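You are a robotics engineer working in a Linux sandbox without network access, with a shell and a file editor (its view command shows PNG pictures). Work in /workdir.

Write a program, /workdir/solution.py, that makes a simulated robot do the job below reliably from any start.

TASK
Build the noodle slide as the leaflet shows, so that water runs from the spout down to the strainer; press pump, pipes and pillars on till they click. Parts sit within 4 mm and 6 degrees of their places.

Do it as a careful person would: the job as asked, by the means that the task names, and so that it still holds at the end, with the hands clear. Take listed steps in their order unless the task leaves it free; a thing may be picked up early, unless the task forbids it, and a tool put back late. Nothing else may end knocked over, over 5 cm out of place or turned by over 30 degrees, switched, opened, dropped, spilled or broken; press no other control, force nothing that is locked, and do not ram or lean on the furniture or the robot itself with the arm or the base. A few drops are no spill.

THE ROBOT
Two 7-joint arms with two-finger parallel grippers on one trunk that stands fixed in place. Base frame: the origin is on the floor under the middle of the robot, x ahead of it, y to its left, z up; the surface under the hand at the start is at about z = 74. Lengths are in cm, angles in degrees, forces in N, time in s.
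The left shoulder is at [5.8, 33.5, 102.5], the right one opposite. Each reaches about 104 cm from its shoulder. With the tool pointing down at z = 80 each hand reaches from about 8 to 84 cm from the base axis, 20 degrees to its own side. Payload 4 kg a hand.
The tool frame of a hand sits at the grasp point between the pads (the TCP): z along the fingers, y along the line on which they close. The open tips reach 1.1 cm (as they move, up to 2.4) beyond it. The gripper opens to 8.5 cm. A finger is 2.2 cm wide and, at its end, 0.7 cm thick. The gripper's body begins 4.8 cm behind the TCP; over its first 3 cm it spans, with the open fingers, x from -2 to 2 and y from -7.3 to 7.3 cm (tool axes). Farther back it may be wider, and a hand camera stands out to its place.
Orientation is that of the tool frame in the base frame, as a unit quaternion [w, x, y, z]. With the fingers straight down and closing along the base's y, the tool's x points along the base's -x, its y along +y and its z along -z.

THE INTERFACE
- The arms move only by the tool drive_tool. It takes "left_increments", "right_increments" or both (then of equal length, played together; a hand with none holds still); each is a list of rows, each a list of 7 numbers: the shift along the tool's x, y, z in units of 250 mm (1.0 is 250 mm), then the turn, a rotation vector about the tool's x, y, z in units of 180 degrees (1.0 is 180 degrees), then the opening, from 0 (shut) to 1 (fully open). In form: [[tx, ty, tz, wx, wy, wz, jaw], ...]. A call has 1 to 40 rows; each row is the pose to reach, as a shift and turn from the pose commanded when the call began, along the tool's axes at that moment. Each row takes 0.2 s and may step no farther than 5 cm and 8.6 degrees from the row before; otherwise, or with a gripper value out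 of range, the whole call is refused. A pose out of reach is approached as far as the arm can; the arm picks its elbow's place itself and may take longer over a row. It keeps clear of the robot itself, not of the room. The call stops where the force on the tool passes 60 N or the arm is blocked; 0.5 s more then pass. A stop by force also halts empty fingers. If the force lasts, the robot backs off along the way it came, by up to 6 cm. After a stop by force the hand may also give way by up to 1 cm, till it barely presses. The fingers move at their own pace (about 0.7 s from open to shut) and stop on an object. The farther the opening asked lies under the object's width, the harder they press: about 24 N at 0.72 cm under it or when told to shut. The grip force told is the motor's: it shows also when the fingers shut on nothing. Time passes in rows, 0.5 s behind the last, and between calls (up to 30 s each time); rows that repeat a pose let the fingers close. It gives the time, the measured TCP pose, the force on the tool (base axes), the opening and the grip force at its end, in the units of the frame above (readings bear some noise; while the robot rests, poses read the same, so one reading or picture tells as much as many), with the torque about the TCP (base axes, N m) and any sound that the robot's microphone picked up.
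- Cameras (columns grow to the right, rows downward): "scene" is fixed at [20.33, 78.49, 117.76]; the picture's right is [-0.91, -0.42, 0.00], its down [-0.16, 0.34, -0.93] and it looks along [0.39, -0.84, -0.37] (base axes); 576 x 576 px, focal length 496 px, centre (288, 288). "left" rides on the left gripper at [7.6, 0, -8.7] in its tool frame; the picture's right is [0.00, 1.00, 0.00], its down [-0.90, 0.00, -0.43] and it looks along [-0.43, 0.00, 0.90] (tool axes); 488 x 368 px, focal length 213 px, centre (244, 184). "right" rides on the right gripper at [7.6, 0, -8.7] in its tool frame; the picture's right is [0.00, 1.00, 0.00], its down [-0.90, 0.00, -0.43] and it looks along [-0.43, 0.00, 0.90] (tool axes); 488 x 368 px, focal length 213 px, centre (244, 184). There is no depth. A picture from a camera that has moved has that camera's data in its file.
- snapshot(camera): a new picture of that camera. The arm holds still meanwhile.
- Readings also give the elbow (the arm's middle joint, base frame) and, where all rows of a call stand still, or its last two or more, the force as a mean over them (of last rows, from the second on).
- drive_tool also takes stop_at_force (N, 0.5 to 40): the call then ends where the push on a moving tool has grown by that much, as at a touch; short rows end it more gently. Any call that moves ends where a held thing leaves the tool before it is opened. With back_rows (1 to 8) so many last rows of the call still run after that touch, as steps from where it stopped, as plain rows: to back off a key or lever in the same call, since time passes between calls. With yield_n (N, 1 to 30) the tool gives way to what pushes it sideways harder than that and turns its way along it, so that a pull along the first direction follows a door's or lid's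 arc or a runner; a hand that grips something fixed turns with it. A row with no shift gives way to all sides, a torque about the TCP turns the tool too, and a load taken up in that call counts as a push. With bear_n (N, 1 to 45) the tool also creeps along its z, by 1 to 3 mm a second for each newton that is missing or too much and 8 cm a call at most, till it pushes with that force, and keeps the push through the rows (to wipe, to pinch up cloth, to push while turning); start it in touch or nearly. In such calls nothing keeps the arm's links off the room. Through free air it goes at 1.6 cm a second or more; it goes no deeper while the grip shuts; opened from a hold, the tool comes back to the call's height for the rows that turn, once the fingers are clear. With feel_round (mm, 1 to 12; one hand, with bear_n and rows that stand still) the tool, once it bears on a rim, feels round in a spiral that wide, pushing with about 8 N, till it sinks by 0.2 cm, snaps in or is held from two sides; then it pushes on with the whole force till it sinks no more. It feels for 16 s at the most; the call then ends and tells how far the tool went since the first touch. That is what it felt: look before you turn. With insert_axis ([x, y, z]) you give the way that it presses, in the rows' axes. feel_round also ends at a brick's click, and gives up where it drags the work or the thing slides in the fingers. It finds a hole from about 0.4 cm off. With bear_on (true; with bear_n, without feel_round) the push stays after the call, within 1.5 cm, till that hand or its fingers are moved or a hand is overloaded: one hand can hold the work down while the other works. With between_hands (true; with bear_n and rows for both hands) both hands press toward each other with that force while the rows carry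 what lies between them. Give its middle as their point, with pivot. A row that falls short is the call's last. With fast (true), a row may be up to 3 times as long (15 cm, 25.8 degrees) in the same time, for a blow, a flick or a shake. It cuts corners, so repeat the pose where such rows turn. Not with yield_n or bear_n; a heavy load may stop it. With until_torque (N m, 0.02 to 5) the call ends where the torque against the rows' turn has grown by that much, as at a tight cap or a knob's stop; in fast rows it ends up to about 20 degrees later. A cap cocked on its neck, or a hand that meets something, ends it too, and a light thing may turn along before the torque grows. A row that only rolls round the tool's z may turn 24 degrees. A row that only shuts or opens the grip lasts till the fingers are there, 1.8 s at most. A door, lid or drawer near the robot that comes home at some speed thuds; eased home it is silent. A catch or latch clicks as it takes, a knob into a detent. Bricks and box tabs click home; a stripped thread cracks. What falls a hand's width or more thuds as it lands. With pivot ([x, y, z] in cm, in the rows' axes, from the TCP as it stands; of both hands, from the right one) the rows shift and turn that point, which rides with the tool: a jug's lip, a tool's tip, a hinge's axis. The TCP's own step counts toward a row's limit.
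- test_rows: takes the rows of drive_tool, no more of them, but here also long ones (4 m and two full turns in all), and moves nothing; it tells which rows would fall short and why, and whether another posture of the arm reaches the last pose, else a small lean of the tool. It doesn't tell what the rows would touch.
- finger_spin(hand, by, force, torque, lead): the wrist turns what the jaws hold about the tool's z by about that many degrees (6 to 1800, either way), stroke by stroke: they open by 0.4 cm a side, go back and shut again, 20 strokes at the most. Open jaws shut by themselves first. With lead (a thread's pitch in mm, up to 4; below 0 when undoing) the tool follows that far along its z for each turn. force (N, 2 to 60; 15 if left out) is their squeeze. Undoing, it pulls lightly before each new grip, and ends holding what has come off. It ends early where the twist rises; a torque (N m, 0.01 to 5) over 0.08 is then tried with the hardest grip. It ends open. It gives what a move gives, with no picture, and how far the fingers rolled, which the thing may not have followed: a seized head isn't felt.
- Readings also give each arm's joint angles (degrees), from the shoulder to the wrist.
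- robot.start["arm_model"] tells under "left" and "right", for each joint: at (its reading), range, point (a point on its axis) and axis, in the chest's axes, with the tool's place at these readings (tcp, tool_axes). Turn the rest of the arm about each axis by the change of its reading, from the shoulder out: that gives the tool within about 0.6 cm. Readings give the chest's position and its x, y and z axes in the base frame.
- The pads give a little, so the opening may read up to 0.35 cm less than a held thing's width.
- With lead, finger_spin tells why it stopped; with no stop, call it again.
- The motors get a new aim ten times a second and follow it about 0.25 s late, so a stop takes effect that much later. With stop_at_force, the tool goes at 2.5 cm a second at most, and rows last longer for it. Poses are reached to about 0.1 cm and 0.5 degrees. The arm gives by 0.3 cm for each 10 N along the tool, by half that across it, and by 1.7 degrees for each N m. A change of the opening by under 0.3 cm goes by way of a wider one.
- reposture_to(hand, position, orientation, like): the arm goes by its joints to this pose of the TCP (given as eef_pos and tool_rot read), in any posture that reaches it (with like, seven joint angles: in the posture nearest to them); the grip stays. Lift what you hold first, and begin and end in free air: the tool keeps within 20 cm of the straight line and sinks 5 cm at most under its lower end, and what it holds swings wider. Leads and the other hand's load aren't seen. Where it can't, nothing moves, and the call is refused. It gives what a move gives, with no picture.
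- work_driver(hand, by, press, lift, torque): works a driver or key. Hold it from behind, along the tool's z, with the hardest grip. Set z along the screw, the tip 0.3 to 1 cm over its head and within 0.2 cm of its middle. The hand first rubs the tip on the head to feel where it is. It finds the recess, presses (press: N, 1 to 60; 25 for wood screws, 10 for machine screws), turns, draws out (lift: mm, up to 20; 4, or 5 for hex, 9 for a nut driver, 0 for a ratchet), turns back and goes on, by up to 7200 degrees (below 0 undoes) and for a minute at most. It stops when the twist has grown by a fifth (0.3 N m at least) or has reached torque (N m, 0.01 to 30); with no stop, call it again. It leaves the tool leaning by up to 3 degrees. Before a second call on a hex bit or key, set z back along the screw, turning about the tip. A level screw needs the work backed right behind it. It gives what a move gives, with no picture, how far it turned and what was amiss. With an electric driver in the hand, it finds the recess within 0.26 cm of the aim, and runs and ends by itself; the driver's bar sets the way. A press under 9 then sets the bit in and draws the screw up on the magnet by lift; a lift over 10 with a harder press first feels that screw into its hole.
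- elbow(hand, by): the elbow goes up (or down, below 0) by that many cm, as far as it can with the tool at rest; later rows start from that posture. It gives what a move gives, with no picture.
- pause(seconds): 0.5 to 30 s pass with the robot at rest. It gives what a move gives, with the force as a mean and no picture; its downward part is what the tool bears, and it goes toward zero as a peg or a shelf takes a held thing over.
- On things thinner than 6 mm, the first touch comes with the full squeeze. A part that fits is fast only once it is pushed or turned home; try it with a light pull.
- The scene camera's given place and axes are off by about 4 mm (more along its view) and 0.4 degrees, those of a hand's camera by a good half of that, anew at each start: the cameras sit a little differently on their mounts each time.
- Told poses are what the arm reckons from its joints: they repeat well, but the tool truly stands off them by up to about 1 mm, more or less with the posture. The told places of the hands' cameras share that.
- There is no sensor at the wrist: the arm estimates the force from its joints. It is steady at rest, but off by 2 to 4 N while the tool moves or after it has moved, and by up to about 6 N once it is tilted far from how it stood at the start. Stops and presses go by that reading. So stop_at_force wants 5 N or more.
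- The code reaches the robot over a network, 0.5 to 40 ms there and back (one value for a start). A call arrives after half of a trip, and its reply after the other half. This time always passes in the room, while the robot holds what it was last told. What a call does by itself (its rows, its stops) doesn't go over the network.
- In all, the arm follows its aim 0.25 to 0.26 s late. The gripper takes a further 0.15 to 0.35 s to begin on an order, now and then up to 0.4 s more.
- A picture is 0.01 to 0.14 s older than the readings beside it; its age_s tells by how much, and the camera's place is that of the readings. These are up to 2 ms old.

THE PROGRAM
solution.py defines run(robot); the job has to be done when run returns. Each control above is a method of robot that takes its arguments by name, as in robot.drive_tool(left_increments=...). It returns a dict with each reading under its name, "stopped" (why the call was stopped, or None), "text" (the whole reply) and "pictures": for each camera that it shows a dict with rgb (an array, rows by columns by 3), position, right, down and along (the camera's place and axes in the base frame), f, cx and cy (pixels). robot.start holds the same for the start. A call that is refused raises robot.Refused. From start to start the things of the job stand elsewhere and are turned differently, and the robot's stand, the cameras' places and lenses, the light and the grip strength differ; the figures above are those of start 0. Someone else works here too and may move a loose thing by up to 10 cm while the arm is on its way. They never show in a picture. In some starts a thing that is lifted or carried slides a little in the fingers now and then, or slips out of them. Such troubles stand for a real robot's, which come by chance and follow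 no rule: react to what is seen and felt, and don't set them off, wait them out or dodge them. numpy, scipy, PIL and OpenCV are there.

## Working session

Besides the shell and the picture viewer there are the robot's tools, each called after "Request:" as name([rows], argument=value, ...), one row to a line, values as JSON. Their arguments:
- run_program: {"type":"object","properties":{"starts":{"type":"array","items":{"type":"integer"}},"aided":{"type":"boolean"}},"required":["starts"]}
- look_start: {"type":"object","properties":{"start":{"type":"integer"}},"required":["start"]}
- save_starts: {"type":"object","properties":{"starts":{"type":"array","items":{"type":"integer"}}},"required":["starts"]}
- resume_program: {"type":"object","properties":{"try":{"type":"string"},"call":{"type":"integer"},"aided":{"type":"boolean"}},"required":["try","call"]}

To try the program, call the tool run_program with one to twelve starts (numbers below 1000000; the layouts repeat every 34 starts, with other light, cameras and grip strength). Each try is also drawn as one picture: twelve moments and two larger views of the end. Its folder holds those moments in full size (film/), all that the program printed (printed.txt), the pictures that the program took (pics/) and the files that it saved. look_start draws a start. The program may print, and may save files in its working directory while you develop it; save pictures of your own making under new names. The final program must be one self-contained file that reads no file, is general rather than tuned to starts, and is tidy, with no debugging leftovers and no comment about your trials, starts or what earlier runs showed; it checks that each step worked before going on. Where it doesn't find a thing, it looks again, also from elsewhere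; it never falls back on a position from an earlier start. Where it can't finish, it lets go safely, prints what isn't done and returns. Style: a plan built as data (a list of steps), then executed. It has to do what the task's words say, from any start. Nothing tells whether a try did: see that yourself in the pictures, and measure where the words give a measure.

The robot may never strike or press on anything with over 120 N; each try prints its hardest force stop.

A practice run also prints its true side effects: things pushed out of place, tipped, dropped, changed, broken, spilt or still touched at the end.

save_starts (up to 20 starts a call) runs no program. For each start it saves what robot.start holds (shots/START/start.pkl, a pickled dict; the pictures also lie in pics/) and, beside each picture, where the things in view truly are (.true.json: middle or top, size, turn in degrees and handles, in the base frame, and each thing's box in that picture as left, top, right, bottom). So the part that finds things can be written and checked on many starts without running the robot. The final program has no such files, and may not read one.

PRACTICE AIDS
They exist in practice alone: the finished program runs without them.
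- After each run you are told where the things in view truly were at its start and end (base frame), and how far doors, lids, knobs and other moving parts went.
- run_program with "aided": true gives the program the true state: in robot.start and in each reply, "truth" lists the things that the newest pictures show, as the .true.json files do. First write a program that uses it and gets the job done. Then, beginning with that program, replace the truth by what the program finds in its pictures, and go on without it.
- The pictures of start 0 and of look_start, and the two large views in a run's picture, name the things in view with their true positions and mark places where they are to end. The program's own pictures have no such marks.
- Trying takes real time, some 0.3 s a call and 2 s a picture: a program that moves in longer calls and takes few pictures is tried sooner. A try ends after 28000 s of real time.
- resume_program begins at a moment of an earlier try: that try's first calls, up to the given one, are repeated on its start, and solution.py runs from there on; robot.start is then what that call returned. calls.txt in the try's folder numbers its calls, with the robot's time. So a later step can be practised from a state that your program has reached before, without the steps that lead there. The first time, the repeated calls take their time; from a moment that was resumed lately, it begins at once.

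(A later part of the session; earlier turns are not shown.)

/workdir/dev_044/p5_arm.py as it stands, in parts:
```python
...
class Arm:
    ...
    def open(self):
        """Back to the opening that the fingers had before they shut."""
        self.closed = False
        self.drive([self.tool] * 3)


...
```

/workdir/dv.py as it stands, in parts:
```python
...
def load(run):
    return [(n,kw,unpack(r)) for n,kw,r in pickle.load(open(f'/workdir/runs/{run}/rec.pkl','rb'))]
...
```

Request:
run_program(starts=[20,21,22,23,24,25,26,27,28,29], aided=false)

```text
start 20: the program ran to its end; ended at 573 s after 366 calls; force stops 0; side effects: none; picture: runs/045_start20/film.png
truly, at the start (base frame, cm): green chute middle [45.4, 19.9, 76.4], turned -90.0 degrees; green chute middle [54.5, 18.5, 76.4], turned 89.0 degrees; green chute middle [61.7, 20.4, 76.4], turned -95.0 degrees; green chute middle [79.7, 23.9, 76.4], turned 131.0 degrees; blue filter sleeve middle [45.1, -35.7, 75.4], turned -38.0 degrees; water spout middle [38.7, 18.0, 75.6], turned 74.0 degrees; noodle strainer middle [71.4, -30.8, 76.0], turned -76.0 degrees; red relish pot middle [62.3, -52.9, 76.0], turned -61.0 degrees; red relish pot middle [50.0, -52.7, 76.0], turned 68.0 degrees; red pillar middle [53.7, -37.9, 82.4], turned 145.0 degrees; yellow pillar middle [70.0, -53.0, 80.4], turned 71.0 degrees; blue pillar middle [75.9, -39.8, 78.4], turned -179.0 degrees; white pillar middle [66.1, -42.9, 76.4], turned 86.0 degrees; little white pump middle [37.2, -33.7, 76.4], turned -117.0 degrees; long green pipe middle [60.1, -41.4, 79.9], turned -74.0 degrees; short brown pipe middle [75.5, -16.1, 78.3], turned -88.0 degrees
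truly, at the end (base frame, cm): green chute middle [58.1, 0.5, 80.4], turned 180.0 degrees; green chute middle [47.9, -6.3, 92.4], turned -90.0 degrees; green chute middle [54.7, -16.5, 88.4], turned 0.0 degrees; green chute middle [64.9, -9.7, 84.4], turned 90.0 degrees; blue filter sleeve middle [51.9, -3.5, 76.0], turned -62.0 degrees; water spout middle [50.2, -1.8, 97.2], turned 135.0 degrees; noodle strainer middle [47.3, 1.5, 76.6], turned -124.0 degrees; red relish pot middle [59.9, -8.4, 76.6], turned 8.0 degrees; red relish pot middle [54.3, -10.6, 76.6], turned 158.0 degrees; red pillar middle [47.9, -6.4, 83.0], turned 180.0 degrees; yellow pillar middle [54.8, -16.5, 81.0], turned 90.0 degrees; blue pillar middle [64.9, -9.6, 79.0], turned 180.0 degrees; white pillar middle [58.0, 0.5, 77.0], turned 90.0 degrees; little white pump middle [51.9, -3.5, 77.0], turned -134.0 degrees; long green pipe middle [51.9, -3.5, 83.9], turned -62.0 degrees; short brown pipe middle [51.9, -3.5, 92.7], turned -105.0 degrees

start 21: the program ran to its end; ended at 607 s after 370 calls; force stops 0; side effects: none; picture: runs/045_start21/film.png
truly, at the start (base frame, cm): green chute middle [50.9, 27.6, 76.4], turned -100.0 degrees; green chute middle [59.7, 25.3, 76.4], turned 87.0 degrees; green chute middle [66.2, 25.6, 76.4], turned -90.0 degrees; green chute middle [75.1, 30.7, 76.4], turned -108.0 degrees; blue filter sleeve middle [41.8, 0.6, 75.4], turned -175.0 degrees; water spout middle [41.8, 22.9, 75.6], turned 83.0 degrees; noodle strainer middle [46.0, -28.7, 76.0], turned -132.0 degrees; red relish pot middle [91.4, -32.4, 76.0], turned -88.0 degrees; red relish pot middle [67.3, -28.9, 76.0], turned -127.0 degrees; red pillar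 middle [64.0, -43.8, 82.4], turned -114.0 degrees; yellow pillar middle [79.5, -25.9, 80.4], turned -175.0 degrees; blue pillar middle [51.3, -39.8, 78.4], turned 169.0 degrees; white pillar middle [82.2, -7.6, 76.4], turned -118.0 degrees; little white pump middle [44.7, -43.3, 76.4], turned -120.0 degrees; long green pipe middle [75.2, -34.2, 79.9], turned -83.0 degrees; short brown pipe middle [70.7, -48.0, 78.3], turned -178.0 degrees
truly, at the end (base frame, cm): green chute middle [70.0, -4.7, 84.4], turned 90.0 degrees; green chute middle [53.0, -1.3, 92.4], turned -90.0 degrees; green chute middle [59.8, -11.5, 88.4], turned 0.0 degrees; green chute middle [63.2, 5.5, 80.4], turned 180.0 degrees; blue filter sleeve middle [57.0, 1.5, 76.0], turned -160.0 degrees; water spout middle [55.4, 3.2, 97.2], turned 135.0 degrees; noodle strainer middle [52.4, 6.5, 76.6], turned -178.0 degrees; red relish pot middle [65.0, -3.4, 76.6], turned -84.0 degrees; red relish pot middle [59.3, -5.6, 76.6], turned -98.0 degrees; red pillar middle [53.0, -1.4, 83.0], turned -91.0 degrees; yellow pillar middle [59.9, -11.5, 81.0], turned 180.0 degrees; blue pillar middle [70.0, -4.6, 79.0], turned 180.0 degrees; white pillar middle [63.1, 5.5, 77.0], turned -180.0 degrees; little white pump middle [57.0, 1.5, 77.0], turned -125.0 degrees; long green pipe middle [57.0, 1.5, 83.9], turned -57.0 degrees; short brown pipe middle [57.0, 1.5, 92.7], turned -162.0 degrees

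start 22: the program ran to its end; ended at 635 s after 395 calls; force stops 0; side effects: none; picture: runs/045_start22/film.png
truly, at the start (base frame, cm): green chute middle [49.9, 17.8, 76.4], turned -88.0 degrees; green chute middle [59.5, 23.0, 76.4], turned 86.0 degrees; green chute middle [66.2, 20.6, 76.4], turned -90.0 degrees; green chute middle [77.6, 25.7, 76.4], turned 111.0 degrees; blue filter sleeve middle [42.8, -12.8, 75.4], turned 86.0 degrees; water spout middle [42.0, 16.1, 75.6], turned -51.0 degrees; noodle strainer middle [46.0, -48.6, 76.0], turned -77.0 degrees; red relish pot middle [52.4, -29.3, 76.0], turned 41.0 degrees; red relish pot middle [57.3, -39.0, 76.0], turned -66.0 degrees; red pillar middle [71.0, -38.1, 82.4], turned -114.0 degrees; yellow pillar middle [41.9, -25.7, 80.4], turned 70.0 degrees; blue pillar middle [84.8, -38.9, 78.4], turned 54.0 degrees; white pillar middle [67.5, -29.9, 76.4], turned -69.0 degrees; little white pump middle [49.0, -36.6, 76.4], turned -166.0 degrees; long green pipe middle [71.5, -45.7, 79.9], turned -78.0 degrees; short brown pipe middle [42.9, -19.9, 78.3], turned 120.0 degrees
truly, at the end (base frame, cm): green chute middle [63.1, 0.5, 80.4], turned 180.0 degrees; green chute middle [53.0, -6.3, 92.4], turned -90.0 degrees; green chute middle [59.8, -16.5, 88.4], turned 0.0 degrees; green chute middle [70.0, -9.7, 84.4], turned 90.0 degrees; blue filter sleeve middle [56.9, -3.4, 76.0], turned 82.0 degrees; water spout middle [55.3, -1.8, 97.2], turned 135.0 degrees; noodle strainer middle [52.3, 1.5, 76.6], turned -96.0 degrees; red relish pot middle [59.3, -10.6, 76.6], turned 98.0 degrees; red relish pot middle [64.9, -8.4, 76.6], turned -37.0 degrees; red pillar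 middle [52.9, -6.4, 83.0], turned -90.0 degrees; yellow pillar middle [59.8, -16.5, 81.0], turned 90.0 degrees; blue pillar middle [69.9, -9.6, 79.0], turned 90.0 degrees; white pillar middle [63.0, 0.5, 77.0], turned 180.0 degrees; little white pump middle [56.9, -3.5, 77.0], turned 154.0 degrees; long green pipe middle [56.9, -3.5, 83.9], turned -11.0 degrees; short brown pipe middle [56.9, -3.5, 92.7], turned 168.0 degrees
press the brown pipe onto the green pipe: the brown pipe slipped out of the fingers

start 23: the program ran to its end; ended at 935 s after 518 calls; force stops 0; side effects: none; picture: runs/045_start23/film.png
truly, at the start (base frame, cm): green chute middle [32.4, 7.0, 76.4], turned -93.0 degrees; green chute middle [46.1, 28.5, 76.4], turned 106.0 degrees; green chute middle [63.1, 22.5, 76.4], turned -167.0 degrees; green chute middle [63.4, 39.8, 76.4], turned 114.0 degrees; blue filter sleeve middle [51.6, -19.1, 75.4], turned -154.0 degrees; water spout middle [47.5, 44.2, 75.6], turned 6.0 degrees; noodle strainer middle [41.5, -22.9, 76.0], turned 92.0 degrees; red relish pot middle [35.7, -32.9, 76.0], turned 38.0 degrees; red relish pot middle [31.2, -18.7, 76.0], turned -17.0 degrees; red pillar middle [63.6, -20.8, 82.4], turned 37.0 degrees; yellow pillar middle [62.7, -27.8, 80.4], turned -169.0 degrees; blue pillar middle [39.2, -42.1, 78.4], turned -75.0 degrees; white pillar middle [50.0, -37.0, 76.4], turned -45.0 degrees; little white pump middle [49.0, -49.7, 76.4], turned -179.0 degrees; long green pipe middle [55.8, -29.9, 79.9], turned -102.0 degrees; short brown pipe middle [69.1, -26.7, 78.3], turned 132.0 degrees
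truly, at the end (base frame, cm): green chute middle [49.8, -6.5, 88.4], turned 0.0 degrees; green chute middle [43.0, 3.7, 92.4], turned -90.0 degrees; green chute middle [60.0, 0.3, 84.4], turned 90.0 degrees; green chute middle [53.2, 10.5, 80.4], turned 180.0 degrees; blue filter sleeve middle [47.0, 6.5, 76.0], turned -128.0 degrees; water spout middle [45.3, 8.1, 97.2], turned 137.0 degrees; noodle strainer middle [42.4, 11.5, 76.6], turned 128.0 degrees; red relish pot middle [54.9, 1.6, 76.6], turned 80.0 degrees; red relish pot middle [49.4, -0.5, 76.6], turned 0.0 degrees; red pillar middle [43.0, 3.6, 83.0], turned 0.0 degrees; yellow pillar middle [49.9, -6.5, 81.0], turned -90.0 degrees; blue pillar middle [60.0, 0.4, 79.0], turned -90.0 degrees; white pillar middle [53.1, 10.5, 77.0], turned 0.0 degrees; little white pump middle [47.0, 6.5, 77.0], turned 179.0 degrees; long green pipe middle [47.0, 6.5, 83.9], turned -56.0 degrees; short brown pipe middle [47.0, 6.5, 92.7], turned 127.0 degrees
set a red pot into the far ring: the red pot isn't where it was
set a chute on the white pillar: the chute slipped out of the fingers
set a chute on the white pillar: the chute slipped out of the fingers
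set a chute on the red pillar: the chute slipped out of the fingers

start 24: the program ran to its end; ended at 573 s after 365 calls; force stops 0; side effects: none; picture: runs/045_start24/film.png
truly, at the start (base frame, cm): green chute middle [51.3, 31.2, 76.4], turned -94.0 degrees; green chute middle [58.6, 22.7, 76.4], turned 88.0 degrees; green chute middle [65.5, 29.9, 76.4], turned -90.0 degrees; green chute middle [79.7, 27.0, 76.4], turned 58.0 degrees; blue filter sleeve middle [43.6, -35.3, 75.4], turned -150.0 degrees; water spout middle [44.9, 18.5, 75.6], turned -93.0 degrees; noodle strainer middle [53.5, -31.9, 76.0], turned 93.0 degrees; red relish pot middle [69.4, -45.7, 76.0], turned -97.0 degrees; red relish pot middle [51.4, -53.5, 76.0], turned -29.0 degrees; red pillar middle [58.9, -50.4, 82.4], turned 87.0 degrees; yellow pillar middle [68.2, -25.5, 80.4], turned 96.0 degrees; blue pillar middle [76.2, -33.4, 78.4], turned 52.0 degrees; white pillar middle [42.5, -14.4, 76.4], turned -118.0 degrees; little white pump middle [47.6, -23.2, 76.4], turned 45.0 degrees; long green pipe middle [62.1, -36.1, 79.9], turned -120.0 degrees; short brown pipe middle [52.8, -42.5, 78.3], turned -145.0 degrees
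truly, at the end (base frame, cm): green chute middle [63.2, 5.5, 80.4], turned 180.0 degrees; green chute middle [69.9, -4.8, 84.4], turned 90.0 degrees; green chute middle [59.8, -11.5, 88.4], turned 0.0 degrees; green chute middle [53.0, -1.3, 92.4], turned -90.0 degrees; blue filter sleeve middle [57.0, 1.4, 76.0], turned -124.0 degrees; water spout middle [55.4, 3.1, 97.2], turned 135.0 degrees; noodle strainer middle [52.3, 6.5, 76.6], turned 45.0 degrees; red relish pot middle [59.4, -5.6, 76.6], turned -23.0 degrees; red relish pot middle [64.9, -3.5, 76.6], turned 40.0 degrees; red pillar middle [53.0, -1.4, 83.0], turned 90.0 degrees; yellow pillar middle [59.8, -11.5, 81.0], turned 90.0 degrees; blue pillar middle [70.0, -4.7, 79.0], turned 90.0 degrees; white pillar middle [63.1, 5.5, 77.0], turned -90.0 degrees; little white pump middle [57.0, 1.5, 77.0], turned 21.0 degrees; long green pipe middle [57.0, 1.5, 83.9], turned -95.0 degrees; short brown pipe middle [57.0, 1.5, 92.7], turned -134.0 degrees

start 25: the program ran to its end; ended at 701 s after 415 calls; force stops 0; side effects: none; picture: runs/045_start25/film.png
truly, at the start (base frame, cm): green chute middle [49.9, 35.1, 76.4], turned -66.0 degrees; green chute middle [70.6, 49.5, 76.4], turned 82.0 degrees; green chute middle [61.3, 33.8, 76.4], turned -92.0 degrees; green chute middle [74.7, 26.0, 76.4], turned 95.0 degrees; blue filter sleeve middle [37.2, 0.1, 75.4], turned -173.0 degrees; water spout middle [39.3, 29.1, 75.6], turned 119.0 degrees; noodle strainer middle [51.0, -18.3, 76.0], turned -92.0 degrees; red relish pot middle [84.2, -19.0, 76.0], turned -29.0 degrees; red relish pot middle [57.4, -36.2, 76.0], turned 95.0 degrees; red pillar middle [59.6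, -17.4, 82.4], turned 63.0 degrees; yellow pillar middle [52.7, -28.9, 80.4], turned -90.0 degrees; blue pillar middle [42.4, -23.0, 78.4], turned 176.0 degrees; white pillar middle [47.1, -30.3, 76.4], turned 179.0 degrees; little white pump middle [40.3, -39.1, 76.4], turned 73.0 degrees; long green pipe middle [71.7, -16.1, 79.9], turned -81.0 degrees; short brown pipe middle [66.2, -31.2, 78.3], turned -151.0 degrees
truly, at the end (base frame, cm): green chute middle [54.8, -1.6, 88.4], turned 0.0 degrees; green chute middle [47.9, 8.6, 92.4], turned -90.0 degrees; green chute middle [65.0, 5.3, 84.4], turned 90.0 degrees; green chute middle [58.1, 15.5, 80.4], turned -180.0 degrees; blue filter sleeve middle [52.0, 11.5, 76.0], turned 165.0 degrees; water spout middle [50.3, 13.1, 97.2], turned 136.0 degrees; noodle strainer middle [47.3, 16.5, 76.6], turned -5.0 degrees; red relish pot middle [59.9, 6.5, 76.6], turned -28.0 degrees; red relish pot middle [54.3, 4.4, 76.6], turned 162.0 degrees; red pillar middle [48.0, 8.6, 83.0], turned 90.0 degrees; yellow pillar middle [54.9, -1.5, 81.0], turned -90.0 degrees; blue pillar middle [65.0, 5.4, 79.0], turned -90.0 degrees; white pillar middle [58.0, 15.5, 77.0], turned 180.0 degrees; little white pump middle [51.9, 11.5, 77.0], turned 68.0 degrees; long green pipe middle [51.9, 11.5, 83.9], turned -56.0 degrees; short brown pipe middle [51.9, 11.5, 92.7], turned -155.0 degrees
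slip the blue sleeve over the pump: the blue sleeve isn't where it was

start 26: the program ran to its end; ended at 589 s after 367 calls; force stops 0; side effects: none; picture: runs/045_start26/film.png
truly, at the start (base frame, cm): green chute middle [36.3, 28.7, 76.4], turned -97.0 degrees; green chute middle [45.4, 22.9, 76.4], turned 93.0 degrees; green chute middle [55.1, 28.3, 76.4], turned 98.0 degrees; green chute middle [82.6, 21.5, 76.4], turned -54.0 degrees; blue filter sleeve middle [31.6, -17.2, 75.4], turned -73.0 degrees; water spout middle [32.0, 1.1, 75.6], turned 99.0 degrees; noodle strainer middle [56.5, -27.7, 76.0], turned -108.0 degrees; red relish pot middle [41.0, -24.7, 76.0], turned 119.0 degrees; red relish pot middle [42.7, -34.6, 76.0], turned 21.0 degrees; red pillar middle [69.8, -11.8, 82.4], turned 25.0 degrees; yellow pillar middle [72.0, -46.7, 80.4], turned -2.0 degrees; blue pillar middle [56.6, -45.6, 78.4], turned -175.0 degrees; white pillar middle [70.4, -3.5, 76.4], turned -36.0 degrees; little white pump middle [42.5, -52.6, 76.4], turned 145.0 degrees; long green pipe middle [52.2, -40.5, 79.9], turned -112.0 degrees; short brown pipe middle [71.0, -17.8, 78.3], turned 44.0 degrees
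truly, at the end (base frame, cm): green chute middle [43.0, -1.3, 92.4], turned -90.0 degrees; green chute middle [53.2, 5.5, 80.4], turned 180.0 degrees; green chute middle [60.0, -4.7, 84.4], turned 90.0 degrees; green chute middle [49.8, -11.5, 88.4], turned 0.0 degrees; blue filter sleeve middle [47.0, 1.5, 76.0], turned -42.0 degrees; water spout middle [45.4, 3.2, 97.2], turned 132.0 degrees; noodle strainer middle [42.3, 6.5, 76.6], turned -153.0 degrees; red relish pot middle [49.3, -5.6, 76.6], turned 136.0 degrees; red relish pot middle [54.9, -3.4, 76.6], turned 55.0 degrees; red pillar middle [42.9, -1.4, 83.0], turned 0.0 degrees; yellow pillar middle [49.8, -11.5, 81.0], turned 0.0 degrees; blue pillar middle [59.9, -4.6, 79.0], turned 180.0 degrees; white pillar middle [53.1, 5.5, 77.0], turned -90.0 degrees; little white pump middle [46.9, 1.5, 77.0], turned 154.0 degrees; long green pipe middle [46.9, 1.5, 83.9], turned -65.0 degrees; short brown pipe middle [46.9, 1.5, 92.7], turned 13.0 degrees

start 27: the program ran to its end; ended at 622 s after 386 calls; force stops 0; side effects: none; picture: runs/045_start27/film.png
truly, at the start (base frame, cm): green chute middle [40.9, 35.0, 76.4], turned -89.0 degrees; green chute middle [47.2, 30.4, 76.4], turned -89.0 degrees; green chute middle [56.4, 32.4, 76.4], turned -74.0 degrees; green chute middle [67.1, 36.4, 76.4], turned -92.0 degrees; blue filter sleeve middle [39.8, -36.2, 75.4], turned 9.0 degrees; water spout middle [32.2, 27.5, 75.6], turned -178.0 degrees; noodle strainer middle [48.5, -21.2, 76.0], turned 129.0 degrees; red relish pot middle [74.7, -27.9, 76.0], turned 29.0 degrees; red relish pot middle [49.5, -33.2, 76.0], turned -44.0 degrees; red pillar middle [60.7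, -41.5, 82.4], turned -109.0 degrees; yellow pillar middle [33.8, -29.5, 80.4], turned -161.0 degrees; blue pillar middle [51.5, -46.6, 78.4], turned 87.0 degrees; white pillar middle [61.1, -18.7, 76.4], turned 111.0 degrees; little white pump middle [33.2, 4.3, 76.4], turned 51.0 degrees; long green pipe middle [62.7, -26.1, 79.9], turned -67.0 degrees; short brown pipe middle [33.9, -12.0, 78.3], turned 133.0 degrees
truly, at the end (base frame, cm): green chute middle [43.0, 3.7, 92.4], turned -90.0 degrees; green chute middle [49.8, -6.5, 88.4], turned 0.0 degrees; green chute middle [60.0, 0.3, 84.4], turned 91.0 degrees; green chute middle [53.2, 10.5, 80.4], turned 180.0 degrees; blue filter sleeve middle [47.0, 6.5, 76.0], turned 57.0 degrees; water spout middle [45.4, 8.2, 97.2], turned 134.0 degrees; noodle strainer middle [42.3, 11.4, 76.6], turned 134.0 degrees; red relish pot middle [54.9, 1.6, 76.6], turned 58.0 degrees; red relish pot middle [49.3, -0.6, 76.6], turned 15.0 degrees; red pillar middle [43.0, 3.6, 83.0], turned -90.0 degrees; yellow pillar middle [49.9, -6.5, 81.0], turned 180.0 degrees; blue pillar middle [60.0, 0.4, 79.0], turned 89.0 degrees; white pillar middle [53.1, 10.5, 77.0], turned 90.0 degrees; little white pump middle [47.0, 6.5, 77.0], turned 54.0 degrees; long green pipe middle [47.0, 6.5, 83.9], turned -28.0 degrees; short brown pipe middle [47.0, 6.5, 92.7], turned 158.0 degrees

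start 28: the program ran to its end; ended at 2628 s after 1288 calls; force stops 0; side effects: ns spout on the floor; picture: runs/045_start28/film.png
truly, at the start (base frame, cm): green chute middle [44.6, 31.6, 76.4], turned -92.0 degrees; green chute middle [54.1, 32.1, 76.4], turned 86.0 degrees; green chute middle [61.2, 30.6, 76.4], turned -90.0 degrees; green chute middle [79.1, 33.6, 76.4], turned -27.0 degrees; blue filter sleeve middle [46.6, -45.1, 75.4], turned 110.0 degrees; water spout middle [37.6, 23.1, 75.6], turned -72.0 degrees; noodle strainer middle [44.5, -20.4, 76.0], turned -179.0 degrees; red relish pot middle [45.8, -30.3, 76.0], turned -104.0 degrees; red relish pot middle [37.7, -33.4, 76.0], turned 149.0 degrees; red pillar middle [69.9, -24.6, 82.4], turned -169.0 degrees; yellow pillar middle [79.9, -37.9, 80.4], turned -108.0 degrees; blue pillar middle [63.2, -21.5, 78.4], turned 108.0 degrees; white pillar middle [66.6, -36.6, 76.4], turned 28.0 degrees; little white pump middle [53.3, -42.9, 76.4], turned -79.0 degrees; long green pipe middle [56.5, -35.4, 79.9], turned -103.0 degrees; short brown pipe middle [69.7, -17.0, 78.3], turned -170.0 degrees
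truly, at the end (base frame, cm): green chute middle [54.8, -6.5, 88.4], turned 0.0 degrees; green chute middle [65.0, 0.3, 84.4], turned 90.0 degrees; green chute middle [48.0, 3.7, 92.4], turned -90.0 degrees; green chute middle [58.2, 10.5, 80.4], turned 179.0 degrees; blue filter sleeve middle [52.0, 6.6, 76.0], turned 168.0 degrees; water spout middle [7.2, -28.6, 1.6], turned 173.0 degrees; noodle strainer middle [47.3, 11.5, 76.6], turned -170.0 degrees; red relish pot middle [54.4, -0.5, 76.6], turned -45.0 degrees; red relish pot middle [59.9, 1.6, 76.6], turned -174.0 degrees; red pillar middle [48.0, 3.6, 83.0], turned 180.0 degrees; yellow pillar middle [54.9, -6.5, 81.0], turned -90.0 degrees; blue pillar middle [65.0, 0.4, 79.0], turned 89.0 degrees; white pillar middle [58.1, 10.5, 77.0], turned 0.0 degrees; long green pipe middle [52.0, 6.5, 83.9], turned -55.0 degrees; short brown pipe middle [52.0, 6.5, 92.7], turned 131.0 degrees
set the spout on the brown pipe, over the top chute: the spout doesn't sit right
set the spout on the brown pipe, over the top chute: the spout isn't to be seen
set a chute on the white pillar: no grip on the spout was within reach
set the spout on the brown pipe, over the top chute: the spout isn't to be seen
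set a chute on the white pillar: no grip on the chute was within reach
set the spout on the brown pipe, over the top chute: the spout isn't where it was
set the spout on the brown pipe, over the top chute: no grip on the spout was within reach
set the spout on the brown pipe, over the top chute: no grip on the spout was within reach
set the spout on the brown pipe, over the top chute: no grip on the spout was within reach
set the spout on the brown pipe, over the top chute: no grip on the spout was within reach
set a chute on the white pillar: no grip on the chute was within reach
set a chute on the white pillar: the chute lies too crooked in the fingers
set the spout on the brown pipe, over the top chute: no grip on the spout was within reach
set the spout on the brown pipe, over the top chute: the spout isn't to be seen
set a chute on the yellow pillar: the spout isn't where it was
set a chute on the yellow pillar: no grip on the spout was within reach
set the spout on the brown pipe, over the top chute: the spout isn't where it was
set the spout on the brown pipe, over the top chute: the spout isn't to be seen
not done: set the spout on the brown pipe, over the top chute

start 29: the program ran to its end; ended at 581 s after 366 calls; force stops 0; side effects: none; picture: runs/045_start29/film.png
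truly, at the start (base frame, cm): green chute middle [41.8, 32.5, 76.4], turned -92.0 degrees; green chute middle [54.7, 21.8, 76.4], turned 91.0 degrees; green chute middle [61.6, 19.1, 76.4], turned -86.0 degrees; green chute middle [75.6, 29.3, 76.4], turned 13.0 degrees; blue filter sleeve middle [34.3, -9.6, 75.4], turned 46.0 degrees; water spout middle [40.3, 16.9, 75.6], turned 70.0 degrees; noodle strainer middle [47.5, -30.5, 76.0], turned -77.0 degrees; red relish pot middle [58.8, -49.9, 76.0], turned 71.0 degrees; red relish pot middle [46.8, -42.9, 76.0], turned 105.0 degrees; red pillar middle [76.9, -41.5, 82.4], turned 30.0 degrees; yellow pillar middle [58.3, -28.2, 80.4], turned -110.0 degrees; blue pillar middle [67.6, -47.9, 78.4], turned 127.0 degrees; white pillar middle [50.0, -58.7, 76.4], turned 61.0 degrees; little white pump middle [56.6, -36.7, 76.4], turned 1.0 degrees; long green pipe middle [65.1, -41.2, 79.9], turned -95.0 degrees; short brown pipe middle [62.5, -33.8, 78.3], turned -110.0 degrees
truly, at the end (base frame, cm): green chute middle [58.2, 0.5, 80.4], turned -180.0 degrees; green chute middle [48.0, -6.3, 92.4], turned -90.0 degrees; green chute middle [54.8, -16.5, 88.4], turned 0.0 degrees; green chute middle [65.0, -9.7, 84.4], turned 90.0 degrees; blue filter sleeve middle [52.0, -3.6, 76.0], turned 66.0 degrees; water spout middle [50.3, -1.8, 97.2], turned 135.0 degrees; noodle strainer middle [47.4, 1.5, 76.6], turned -109.0 degrees; red relish pot middle [60.0, -8.4, 76.6], turned 113.0 degrees; red relish pot middle [54.4, -10.5, 76.6], turned 178.0 degrees; red pillar middle [48.0, -6.4, 83.0], turned 0.0 degrees; yellow pillar middle [54.9, -16.5, 81.0], turned -90.0 degrees; blue pillar middle [65.0, -9.6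, 79.0], turned 180.0 degrees; white pillar middle [58.1, 0.5, 77.0], turned 90.0 degrees; little white pump middle [52.0, -3.5, 77.0], turned -44.0 degrees; long green pipe middle [52.0, -3.5, 83.9], turned -37.0 degrees; short brown pipe middle [52.0, -3.5, 92.7], turned -116.0 degrees
```

View /workdir/runs/045_start28/film.png

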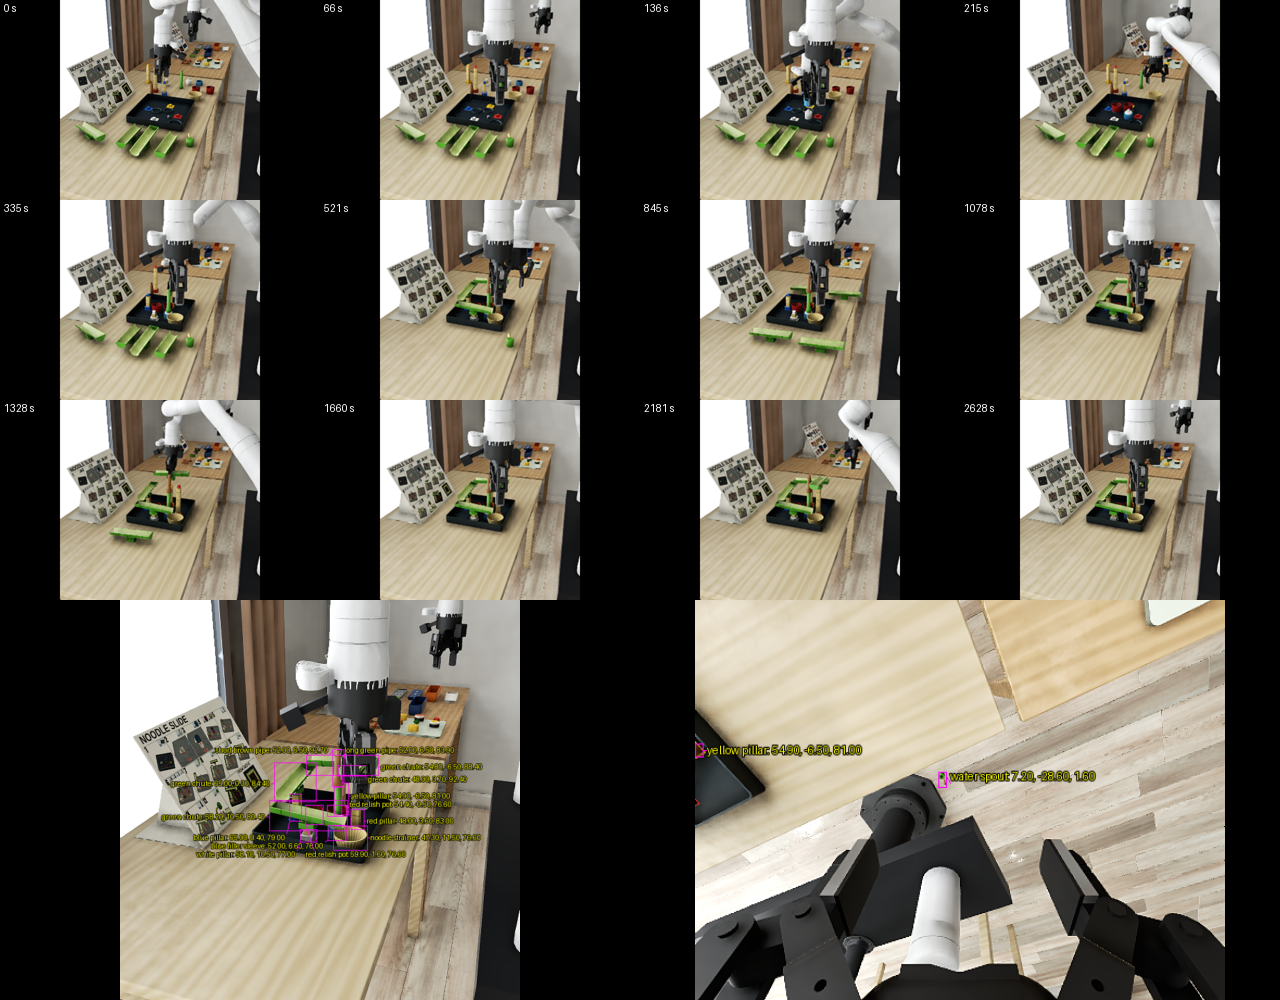

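```bash
cd /workdir; cp solution.py sol_045_final.py; ls runs/045_start28 runs/045_start28/film; ls runs/045_start28/pics | wc -l; ls runs/045_start28/pics | tr '\n' ' ' | cut -c1-600; sed -n 325,375p runs/045_start28/calls.txt | cut -c1-260
```

```text
runs/045_start28:
calls.txt
film
film.png
pics
printed.txt
solution.py

runs/045_start28/film:
00_0s.png
01_66s.png
02_136s.png
03_215s.png
04_335s.png
05_521s.png
06_845s.png
07_1078s.png
08_1328s.png
09_1660s.png
10_2181s.png
11_2628s.png
766
000_left.json 000_left.png 000_right.json 000_right.png 000_scene.json 000_scene.png 007_left.json 007_left.png 009_left.json 009_left.png 011_left.json 011_left.png 014_left.json 014_left.png 017_right.json 017_right.png 020_right.json 020_right.png 022_right.json 022_right.png 024_right.json 024_right.png 028_right.json 028_right.png 033_right.json 033_right.png 038_right.json 038_right.png 044_left.json 044_left.png 049_left.json 049_left.png 054_left.json 054_left.png 060_right.json 060_right.png 065_right.json 065_right.png 068_right.json 068_right.png 073_right.json 073_right.png 079_rig
325 496.8 s snapshot
326 497.7 s drive_tool
327 500.6 s drive_tool
328 501.3 s drive_tool
329 501.3 s snapshot
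330 503.0 s drive_tool
331 503.0 s snapshot
332 505.8 s drive_tool
333 507.8 s drive_tool
334 508.9 s drive_tool
335 508.9 s snapshot
336 510.2 s drive_tool
337 512.8 s drive_tool
338 514.5 s drive_tool
339 516.1 s drive_tool
340 516.1 s snapshot
341 517.9 s drive_tool
342 521.5 s drive_tool
343 523.4 s drive_tool
344 523.4 s snapshot
345 524.3 s drive_tool
346 527.3 s drive_tool
347 528.0 s drive_tool
348 528.0 s snapshot
349 529.9 s drive_tool
350 529.9 s snapshot
351 532.9 s drive_tool
352 537.6 s drive_tool
353 538.3 s drive_tool
354 538.3 s snapshot
355 540.0 s drive_tool
356 541.4 s drive_tool
357 543.5 s drive_tool
358 545.2 s drive_tool
359 546.4 s drive_tool
360 547.1 s drive_tool
361 547.8 s drive_tool
362 547.8 s snapshot
363 549.4 s drive_tool
364 551.5 s drive_tool
365 553.6 s drive_tool
366 570.4 s drive_tool
367 572.3 s drive_tool
368 573.8 s drive_tool
369 573.8 s snapshot
370 578.9 s drive_tool
371 580.6 s drive_tool
372 580.6 s snapshot
373 583.3 s drive_tool
374 583.3 s snapshot
375 585.2 s drive_tool
```

```bash
cd /workdir; ls runs/045_start28/pics | grep -E "^3[3-7].*png"; python - <<'EOF'
import cv2,glob,numpy as np,json
fs=sorted(f for f in glob.glob('runs/045_start28/pics/3[456]*.png'))[:8]
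ims=[]
for f in fs:
    im=cv2.imread(f);im=cv2.resize(im,None,fx=1.3,fy=1.3,interpolation=cv2.INTER_CUBIC);cv2.putText(im,f[-14:],(5,20),0,.7,(0,0,255),2);ims.append(im)
while len(ims)%3: ims.append(ims[0]*0)
cv2.imwrite('v/a.png',np.vstack([np.hstack(ims[i:i+3]) for i in range(0,len(ims),3)]))
print(open(fs[0][:-3]+'json').read()[:900])
EOF
```

```text
334_left.png
341_left.png
344_left.png
349_left.png
351_left.png
356_left.png
361_left.png
366_right.png
370_right.png
372_right.png
376_right.png
{"position": [62.15, -5.95, 105.61], "right": [-0.0037, -0.9998, 0.0172], "down": [-0.9086, 0.0106, 0.4176], "along": [-0.4177, -0.0141, -0.9085], "f": 212.7, "cx": 244.0, "cy": 184.0, "age_s": 0.111}
```

View /workdir/v/a.png

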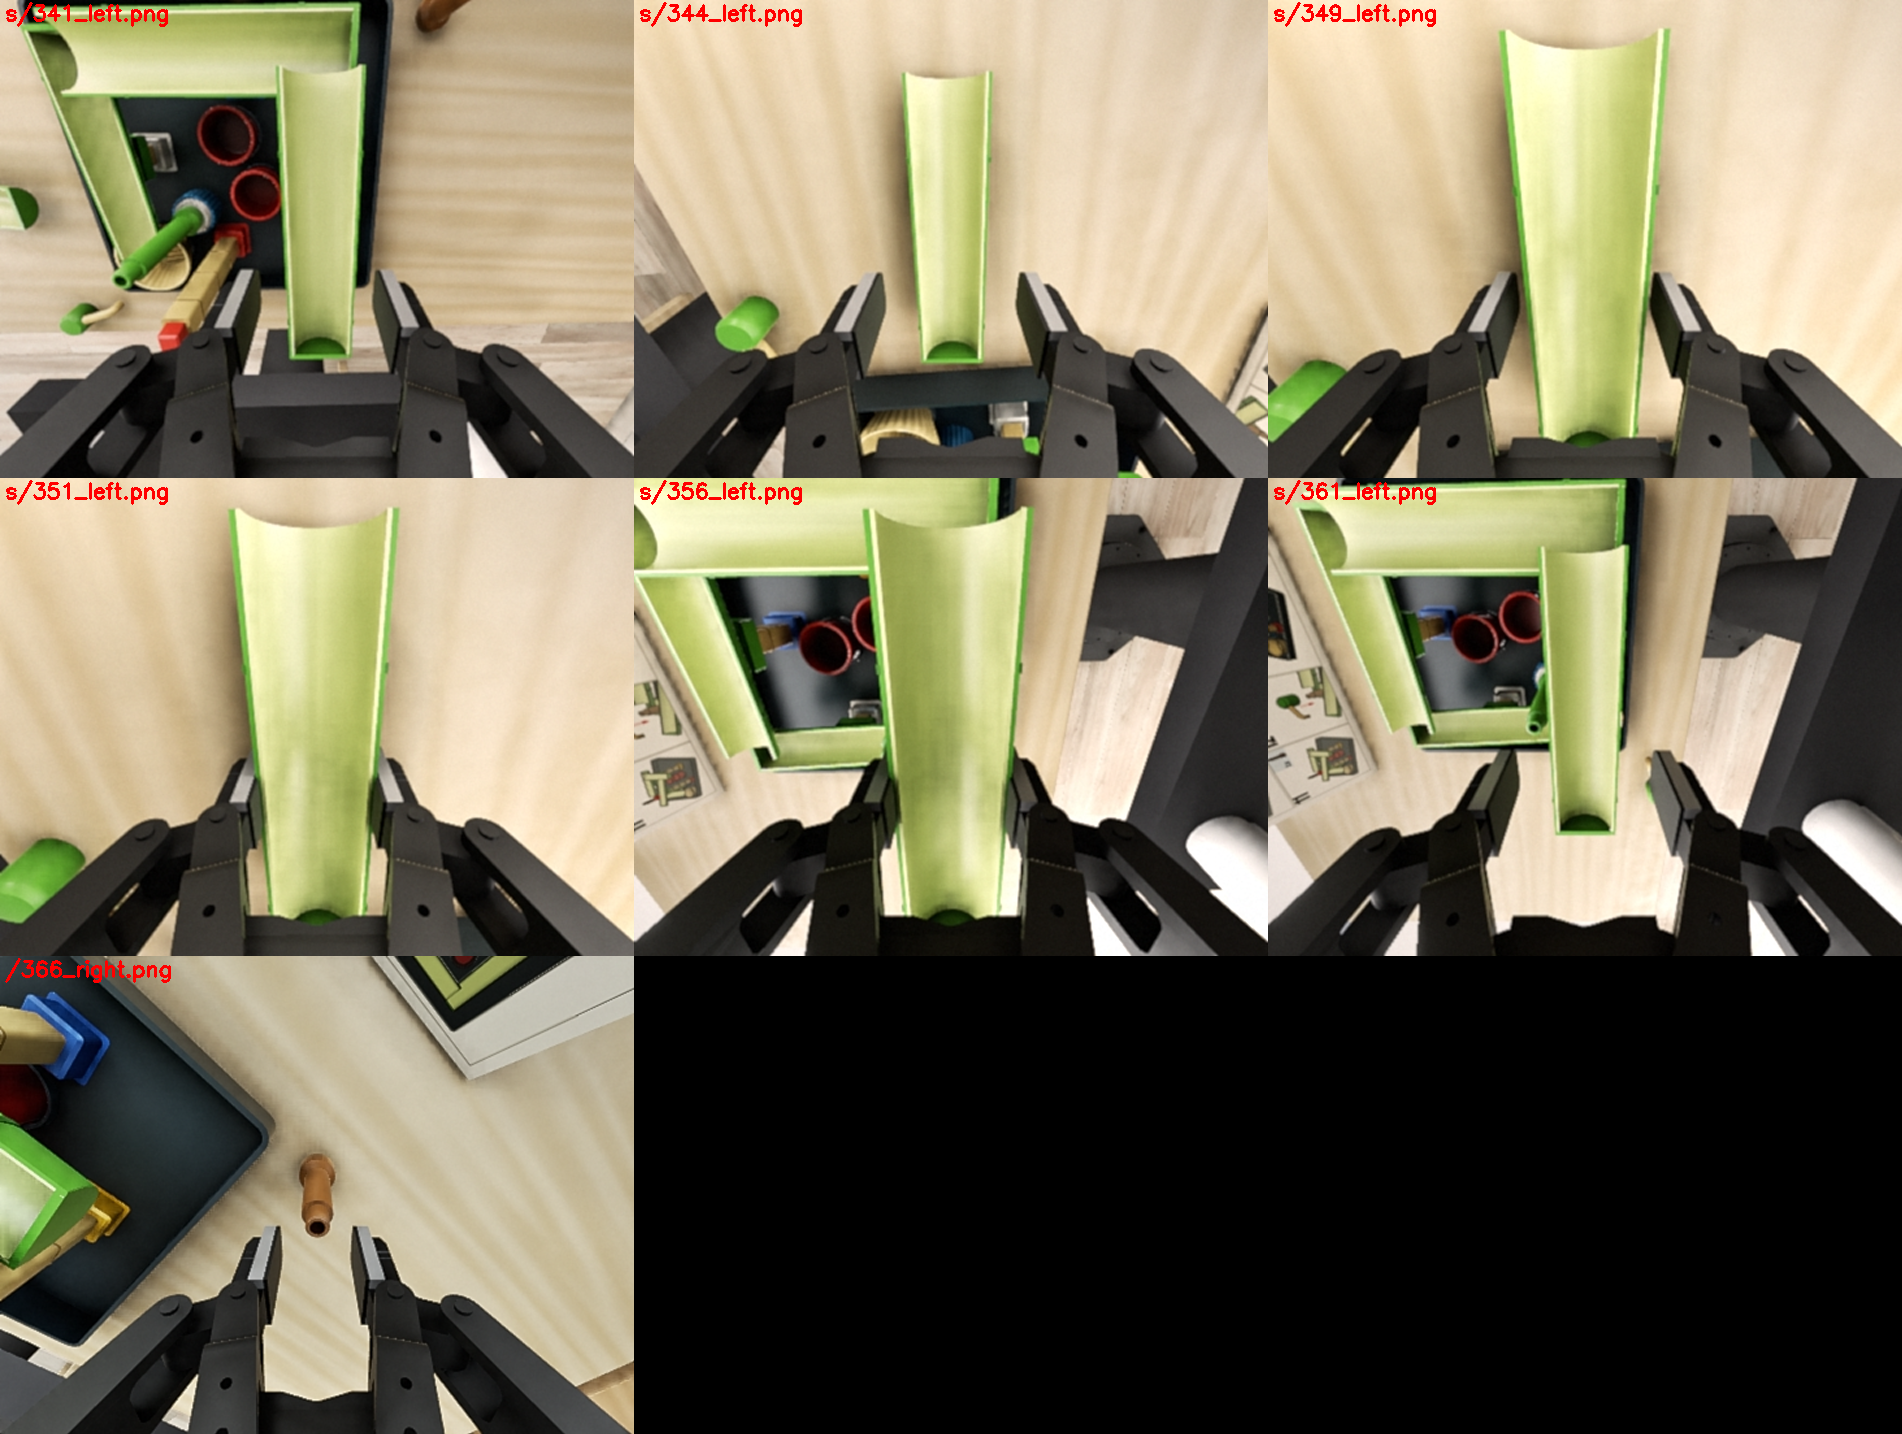

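```bash
cd /workdir; python - <<'EOF'
import cv2,glob,numpy as np,json
fs=sorted(f for f in glob.glob('runs/045_start28/pics/*.png') if 375<=int(f.split('/')[-1].split('_')[0])<=420)
print(fs)
fs=fs[:9]
ims=[]
for f in fs:
    im=cv2.imread(f);im=cv2.resize(im,None,fx=1.3,fy=1.3,interpolation=cv2.INTER_CUBIC);cv2.putText(im,f[-14:],(5,20),0,.7,(0,0,255),2);ims.append(im)
    print(f,json.load(open(f[:-3]+'json'))['position'])
while len(ims)%3: ims.append(ims[0]*0)
cv2.imwrite('v/a.png',np.vstack([np.hstack(ims[i:i+3]) for i in range(0,len(ims),3)]))
EOF
```

```text
['runs/045_start28/pics/376_right.png', 'runs/045_start28/pics/381_right.png', 'runs/045_start28/pics/386_right.png', 'runs/045_start28/pics/390_right.png', 'runs/045_start28/pics/392_right.png', 'runs/045_start28/pics/396_right.png', 'runs/045_start28/pics/404_right.png', 'runs/045_start28/pics/412_right.png', 'runs/045_start28/pics/416_left.png', 'runs/045_start28/pics/418_left.png', 'runs/045_start28/pics/420_left.png']
runs/045_start28/pics/376_right.png [59.62, 6.52, 105.63]
runs/045_start28/pics/381_right.png [59.57, 6.68, 109.38]
runs/045_start28/pics/386_right.png [34.17, 32.6, 92.55]
runs/045_start28/pics/390_right.png [34.51, 32.63, 85.54]
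runs/045_start28/pics/392_right.png [34.63, 32.67, 85.63]
runs/045_start28/pics/396_right.png [57.37, 1.22, 110.46]
runs/045_start28/pics/404_right.png [58.53, 0.29, 110.17]
runs/045_start28/pics/412_right.png [57.73, 0.77, 114.41]
runs/045_start28/pics/416_left.png [47.92, 28.54, 119.15]
```

View /workdir/v/a.png

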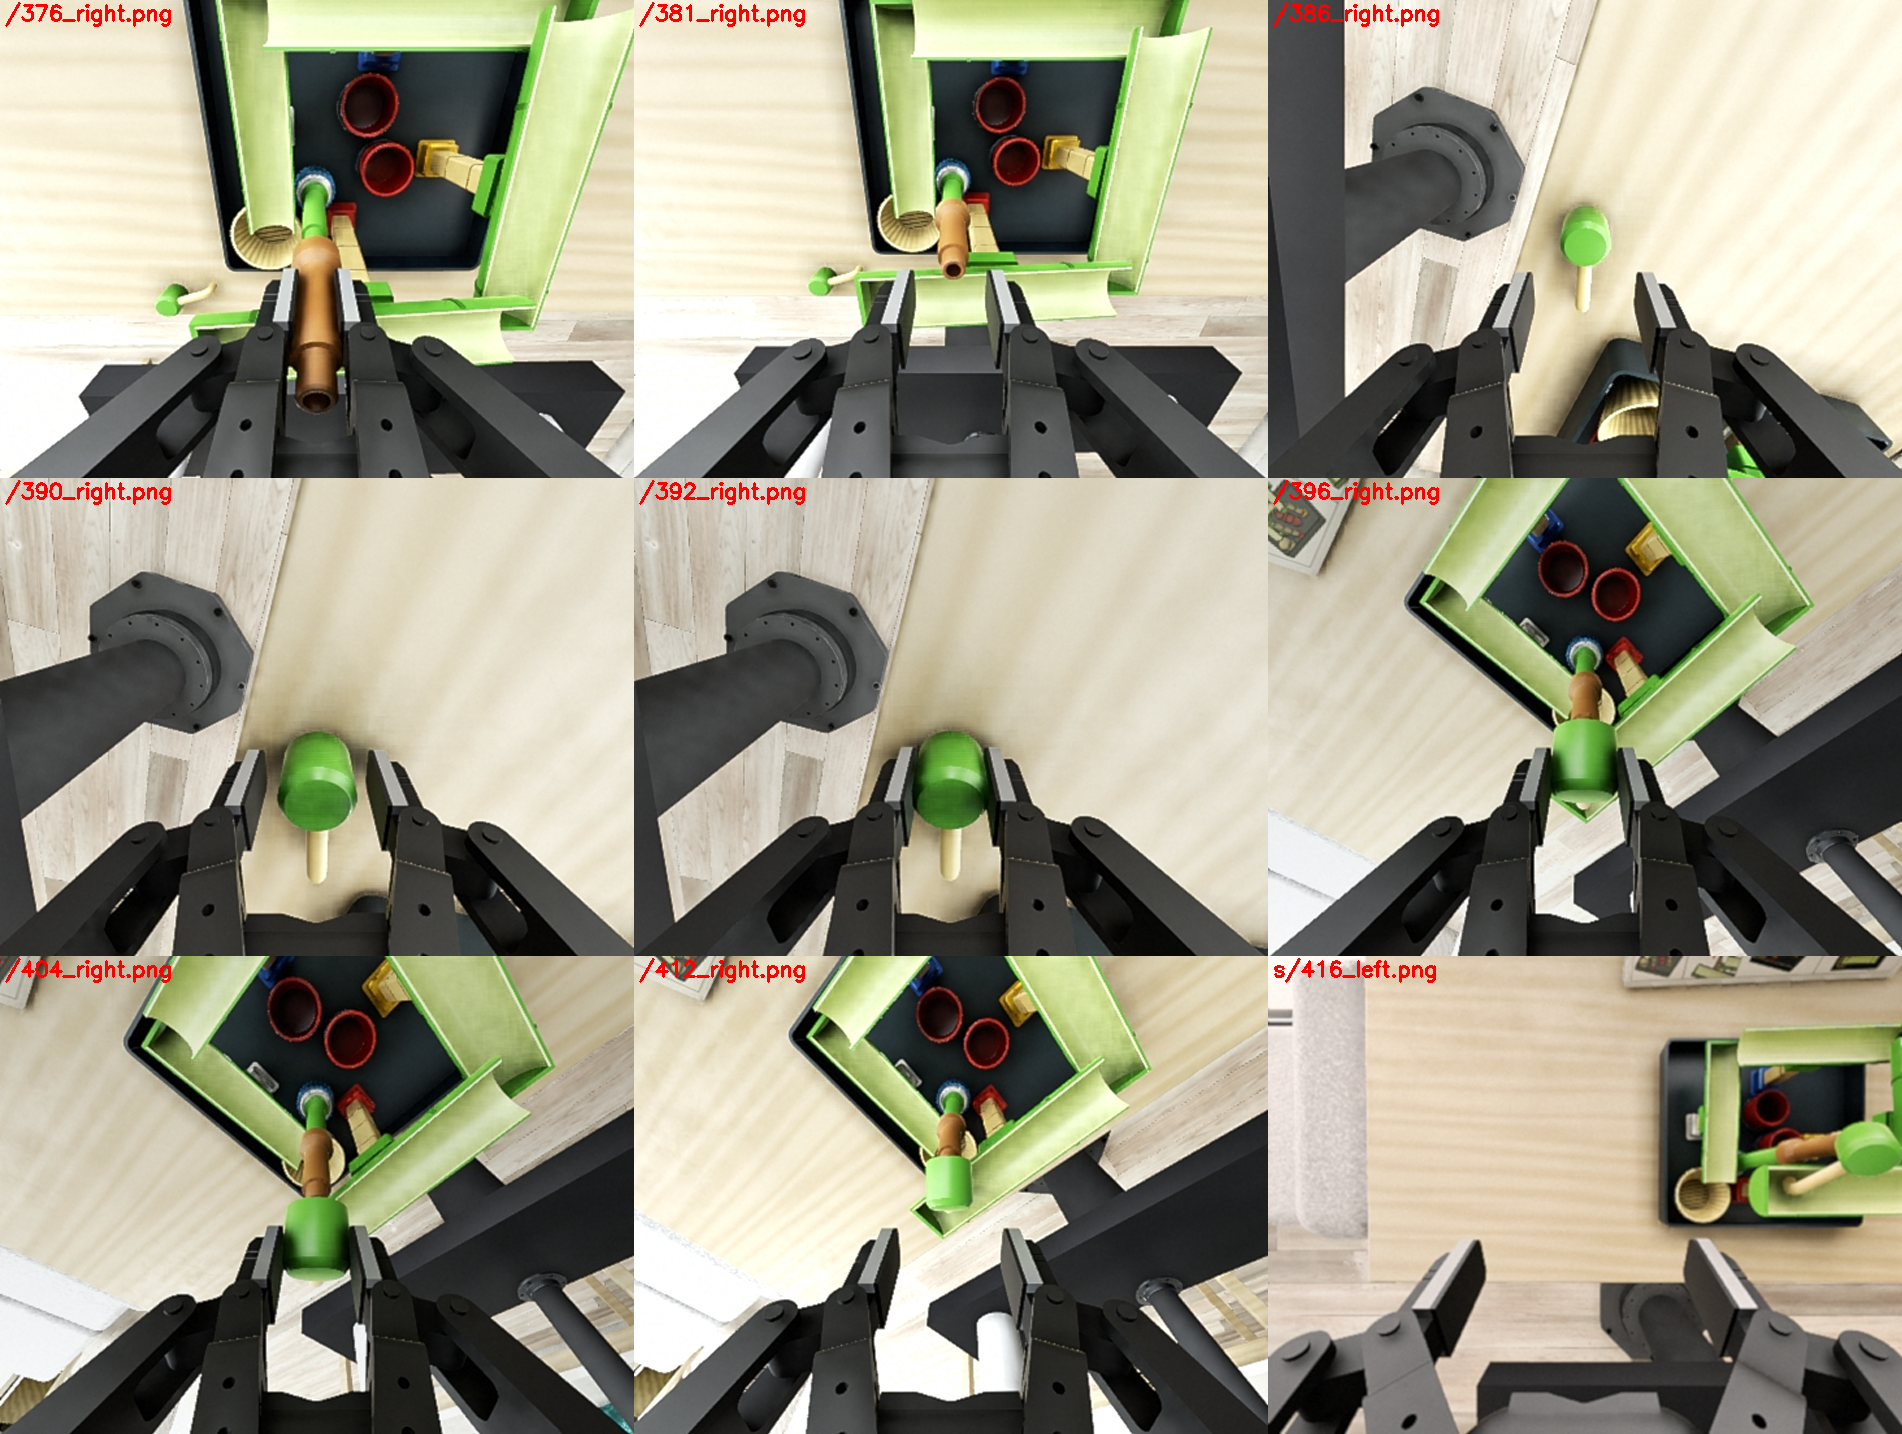

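```bash
cd /workdir; python - <<'EOF'
import cv2,glob,numpy as np,json
fs=sorted(f for f in glob.glob('runs/045_start28/pics/*.png') if 418<=int(f.split('/')[-1].split('_')[0])<=500)
print([f[-14:] for f in fs])
ims=[]
for f in fs[:28]:
    im=cv2.imread(f);cv2.putText(im,f[-14:],(5,20),0,.7,(0,0,255),2);ims.append(im)
while len(ims)%4: ims.append(ims[0]*0)
cv2.imwrite('v/a.png',np.vstack([np.hstack(ims[i:i+4]) for i in range(0,len(ims),4)]))
EOF
```

```text
['s/418_left.png', 's/420_left.png', 's/422_left.png', '/425_right.png', '/427_right.png', '/429_right.png', '/431_right.png', 's/435_left.png', 's/437_left.png', 's/439_left.png', 's/441_left.png', '/444_right.png', '/446_right.png', '/448_right.png', '/450_right.png', '/453_right.png', '/457_right.png', '/459_right.png', '/463_right.png', '/468_right.png', 's/474_left.png', 's/478_left.png', 's/480_left.png', 's/484_left.png', 's/489_left.png', 's/494_left.png', 's/498_left.png', 's/500_left.png']
```

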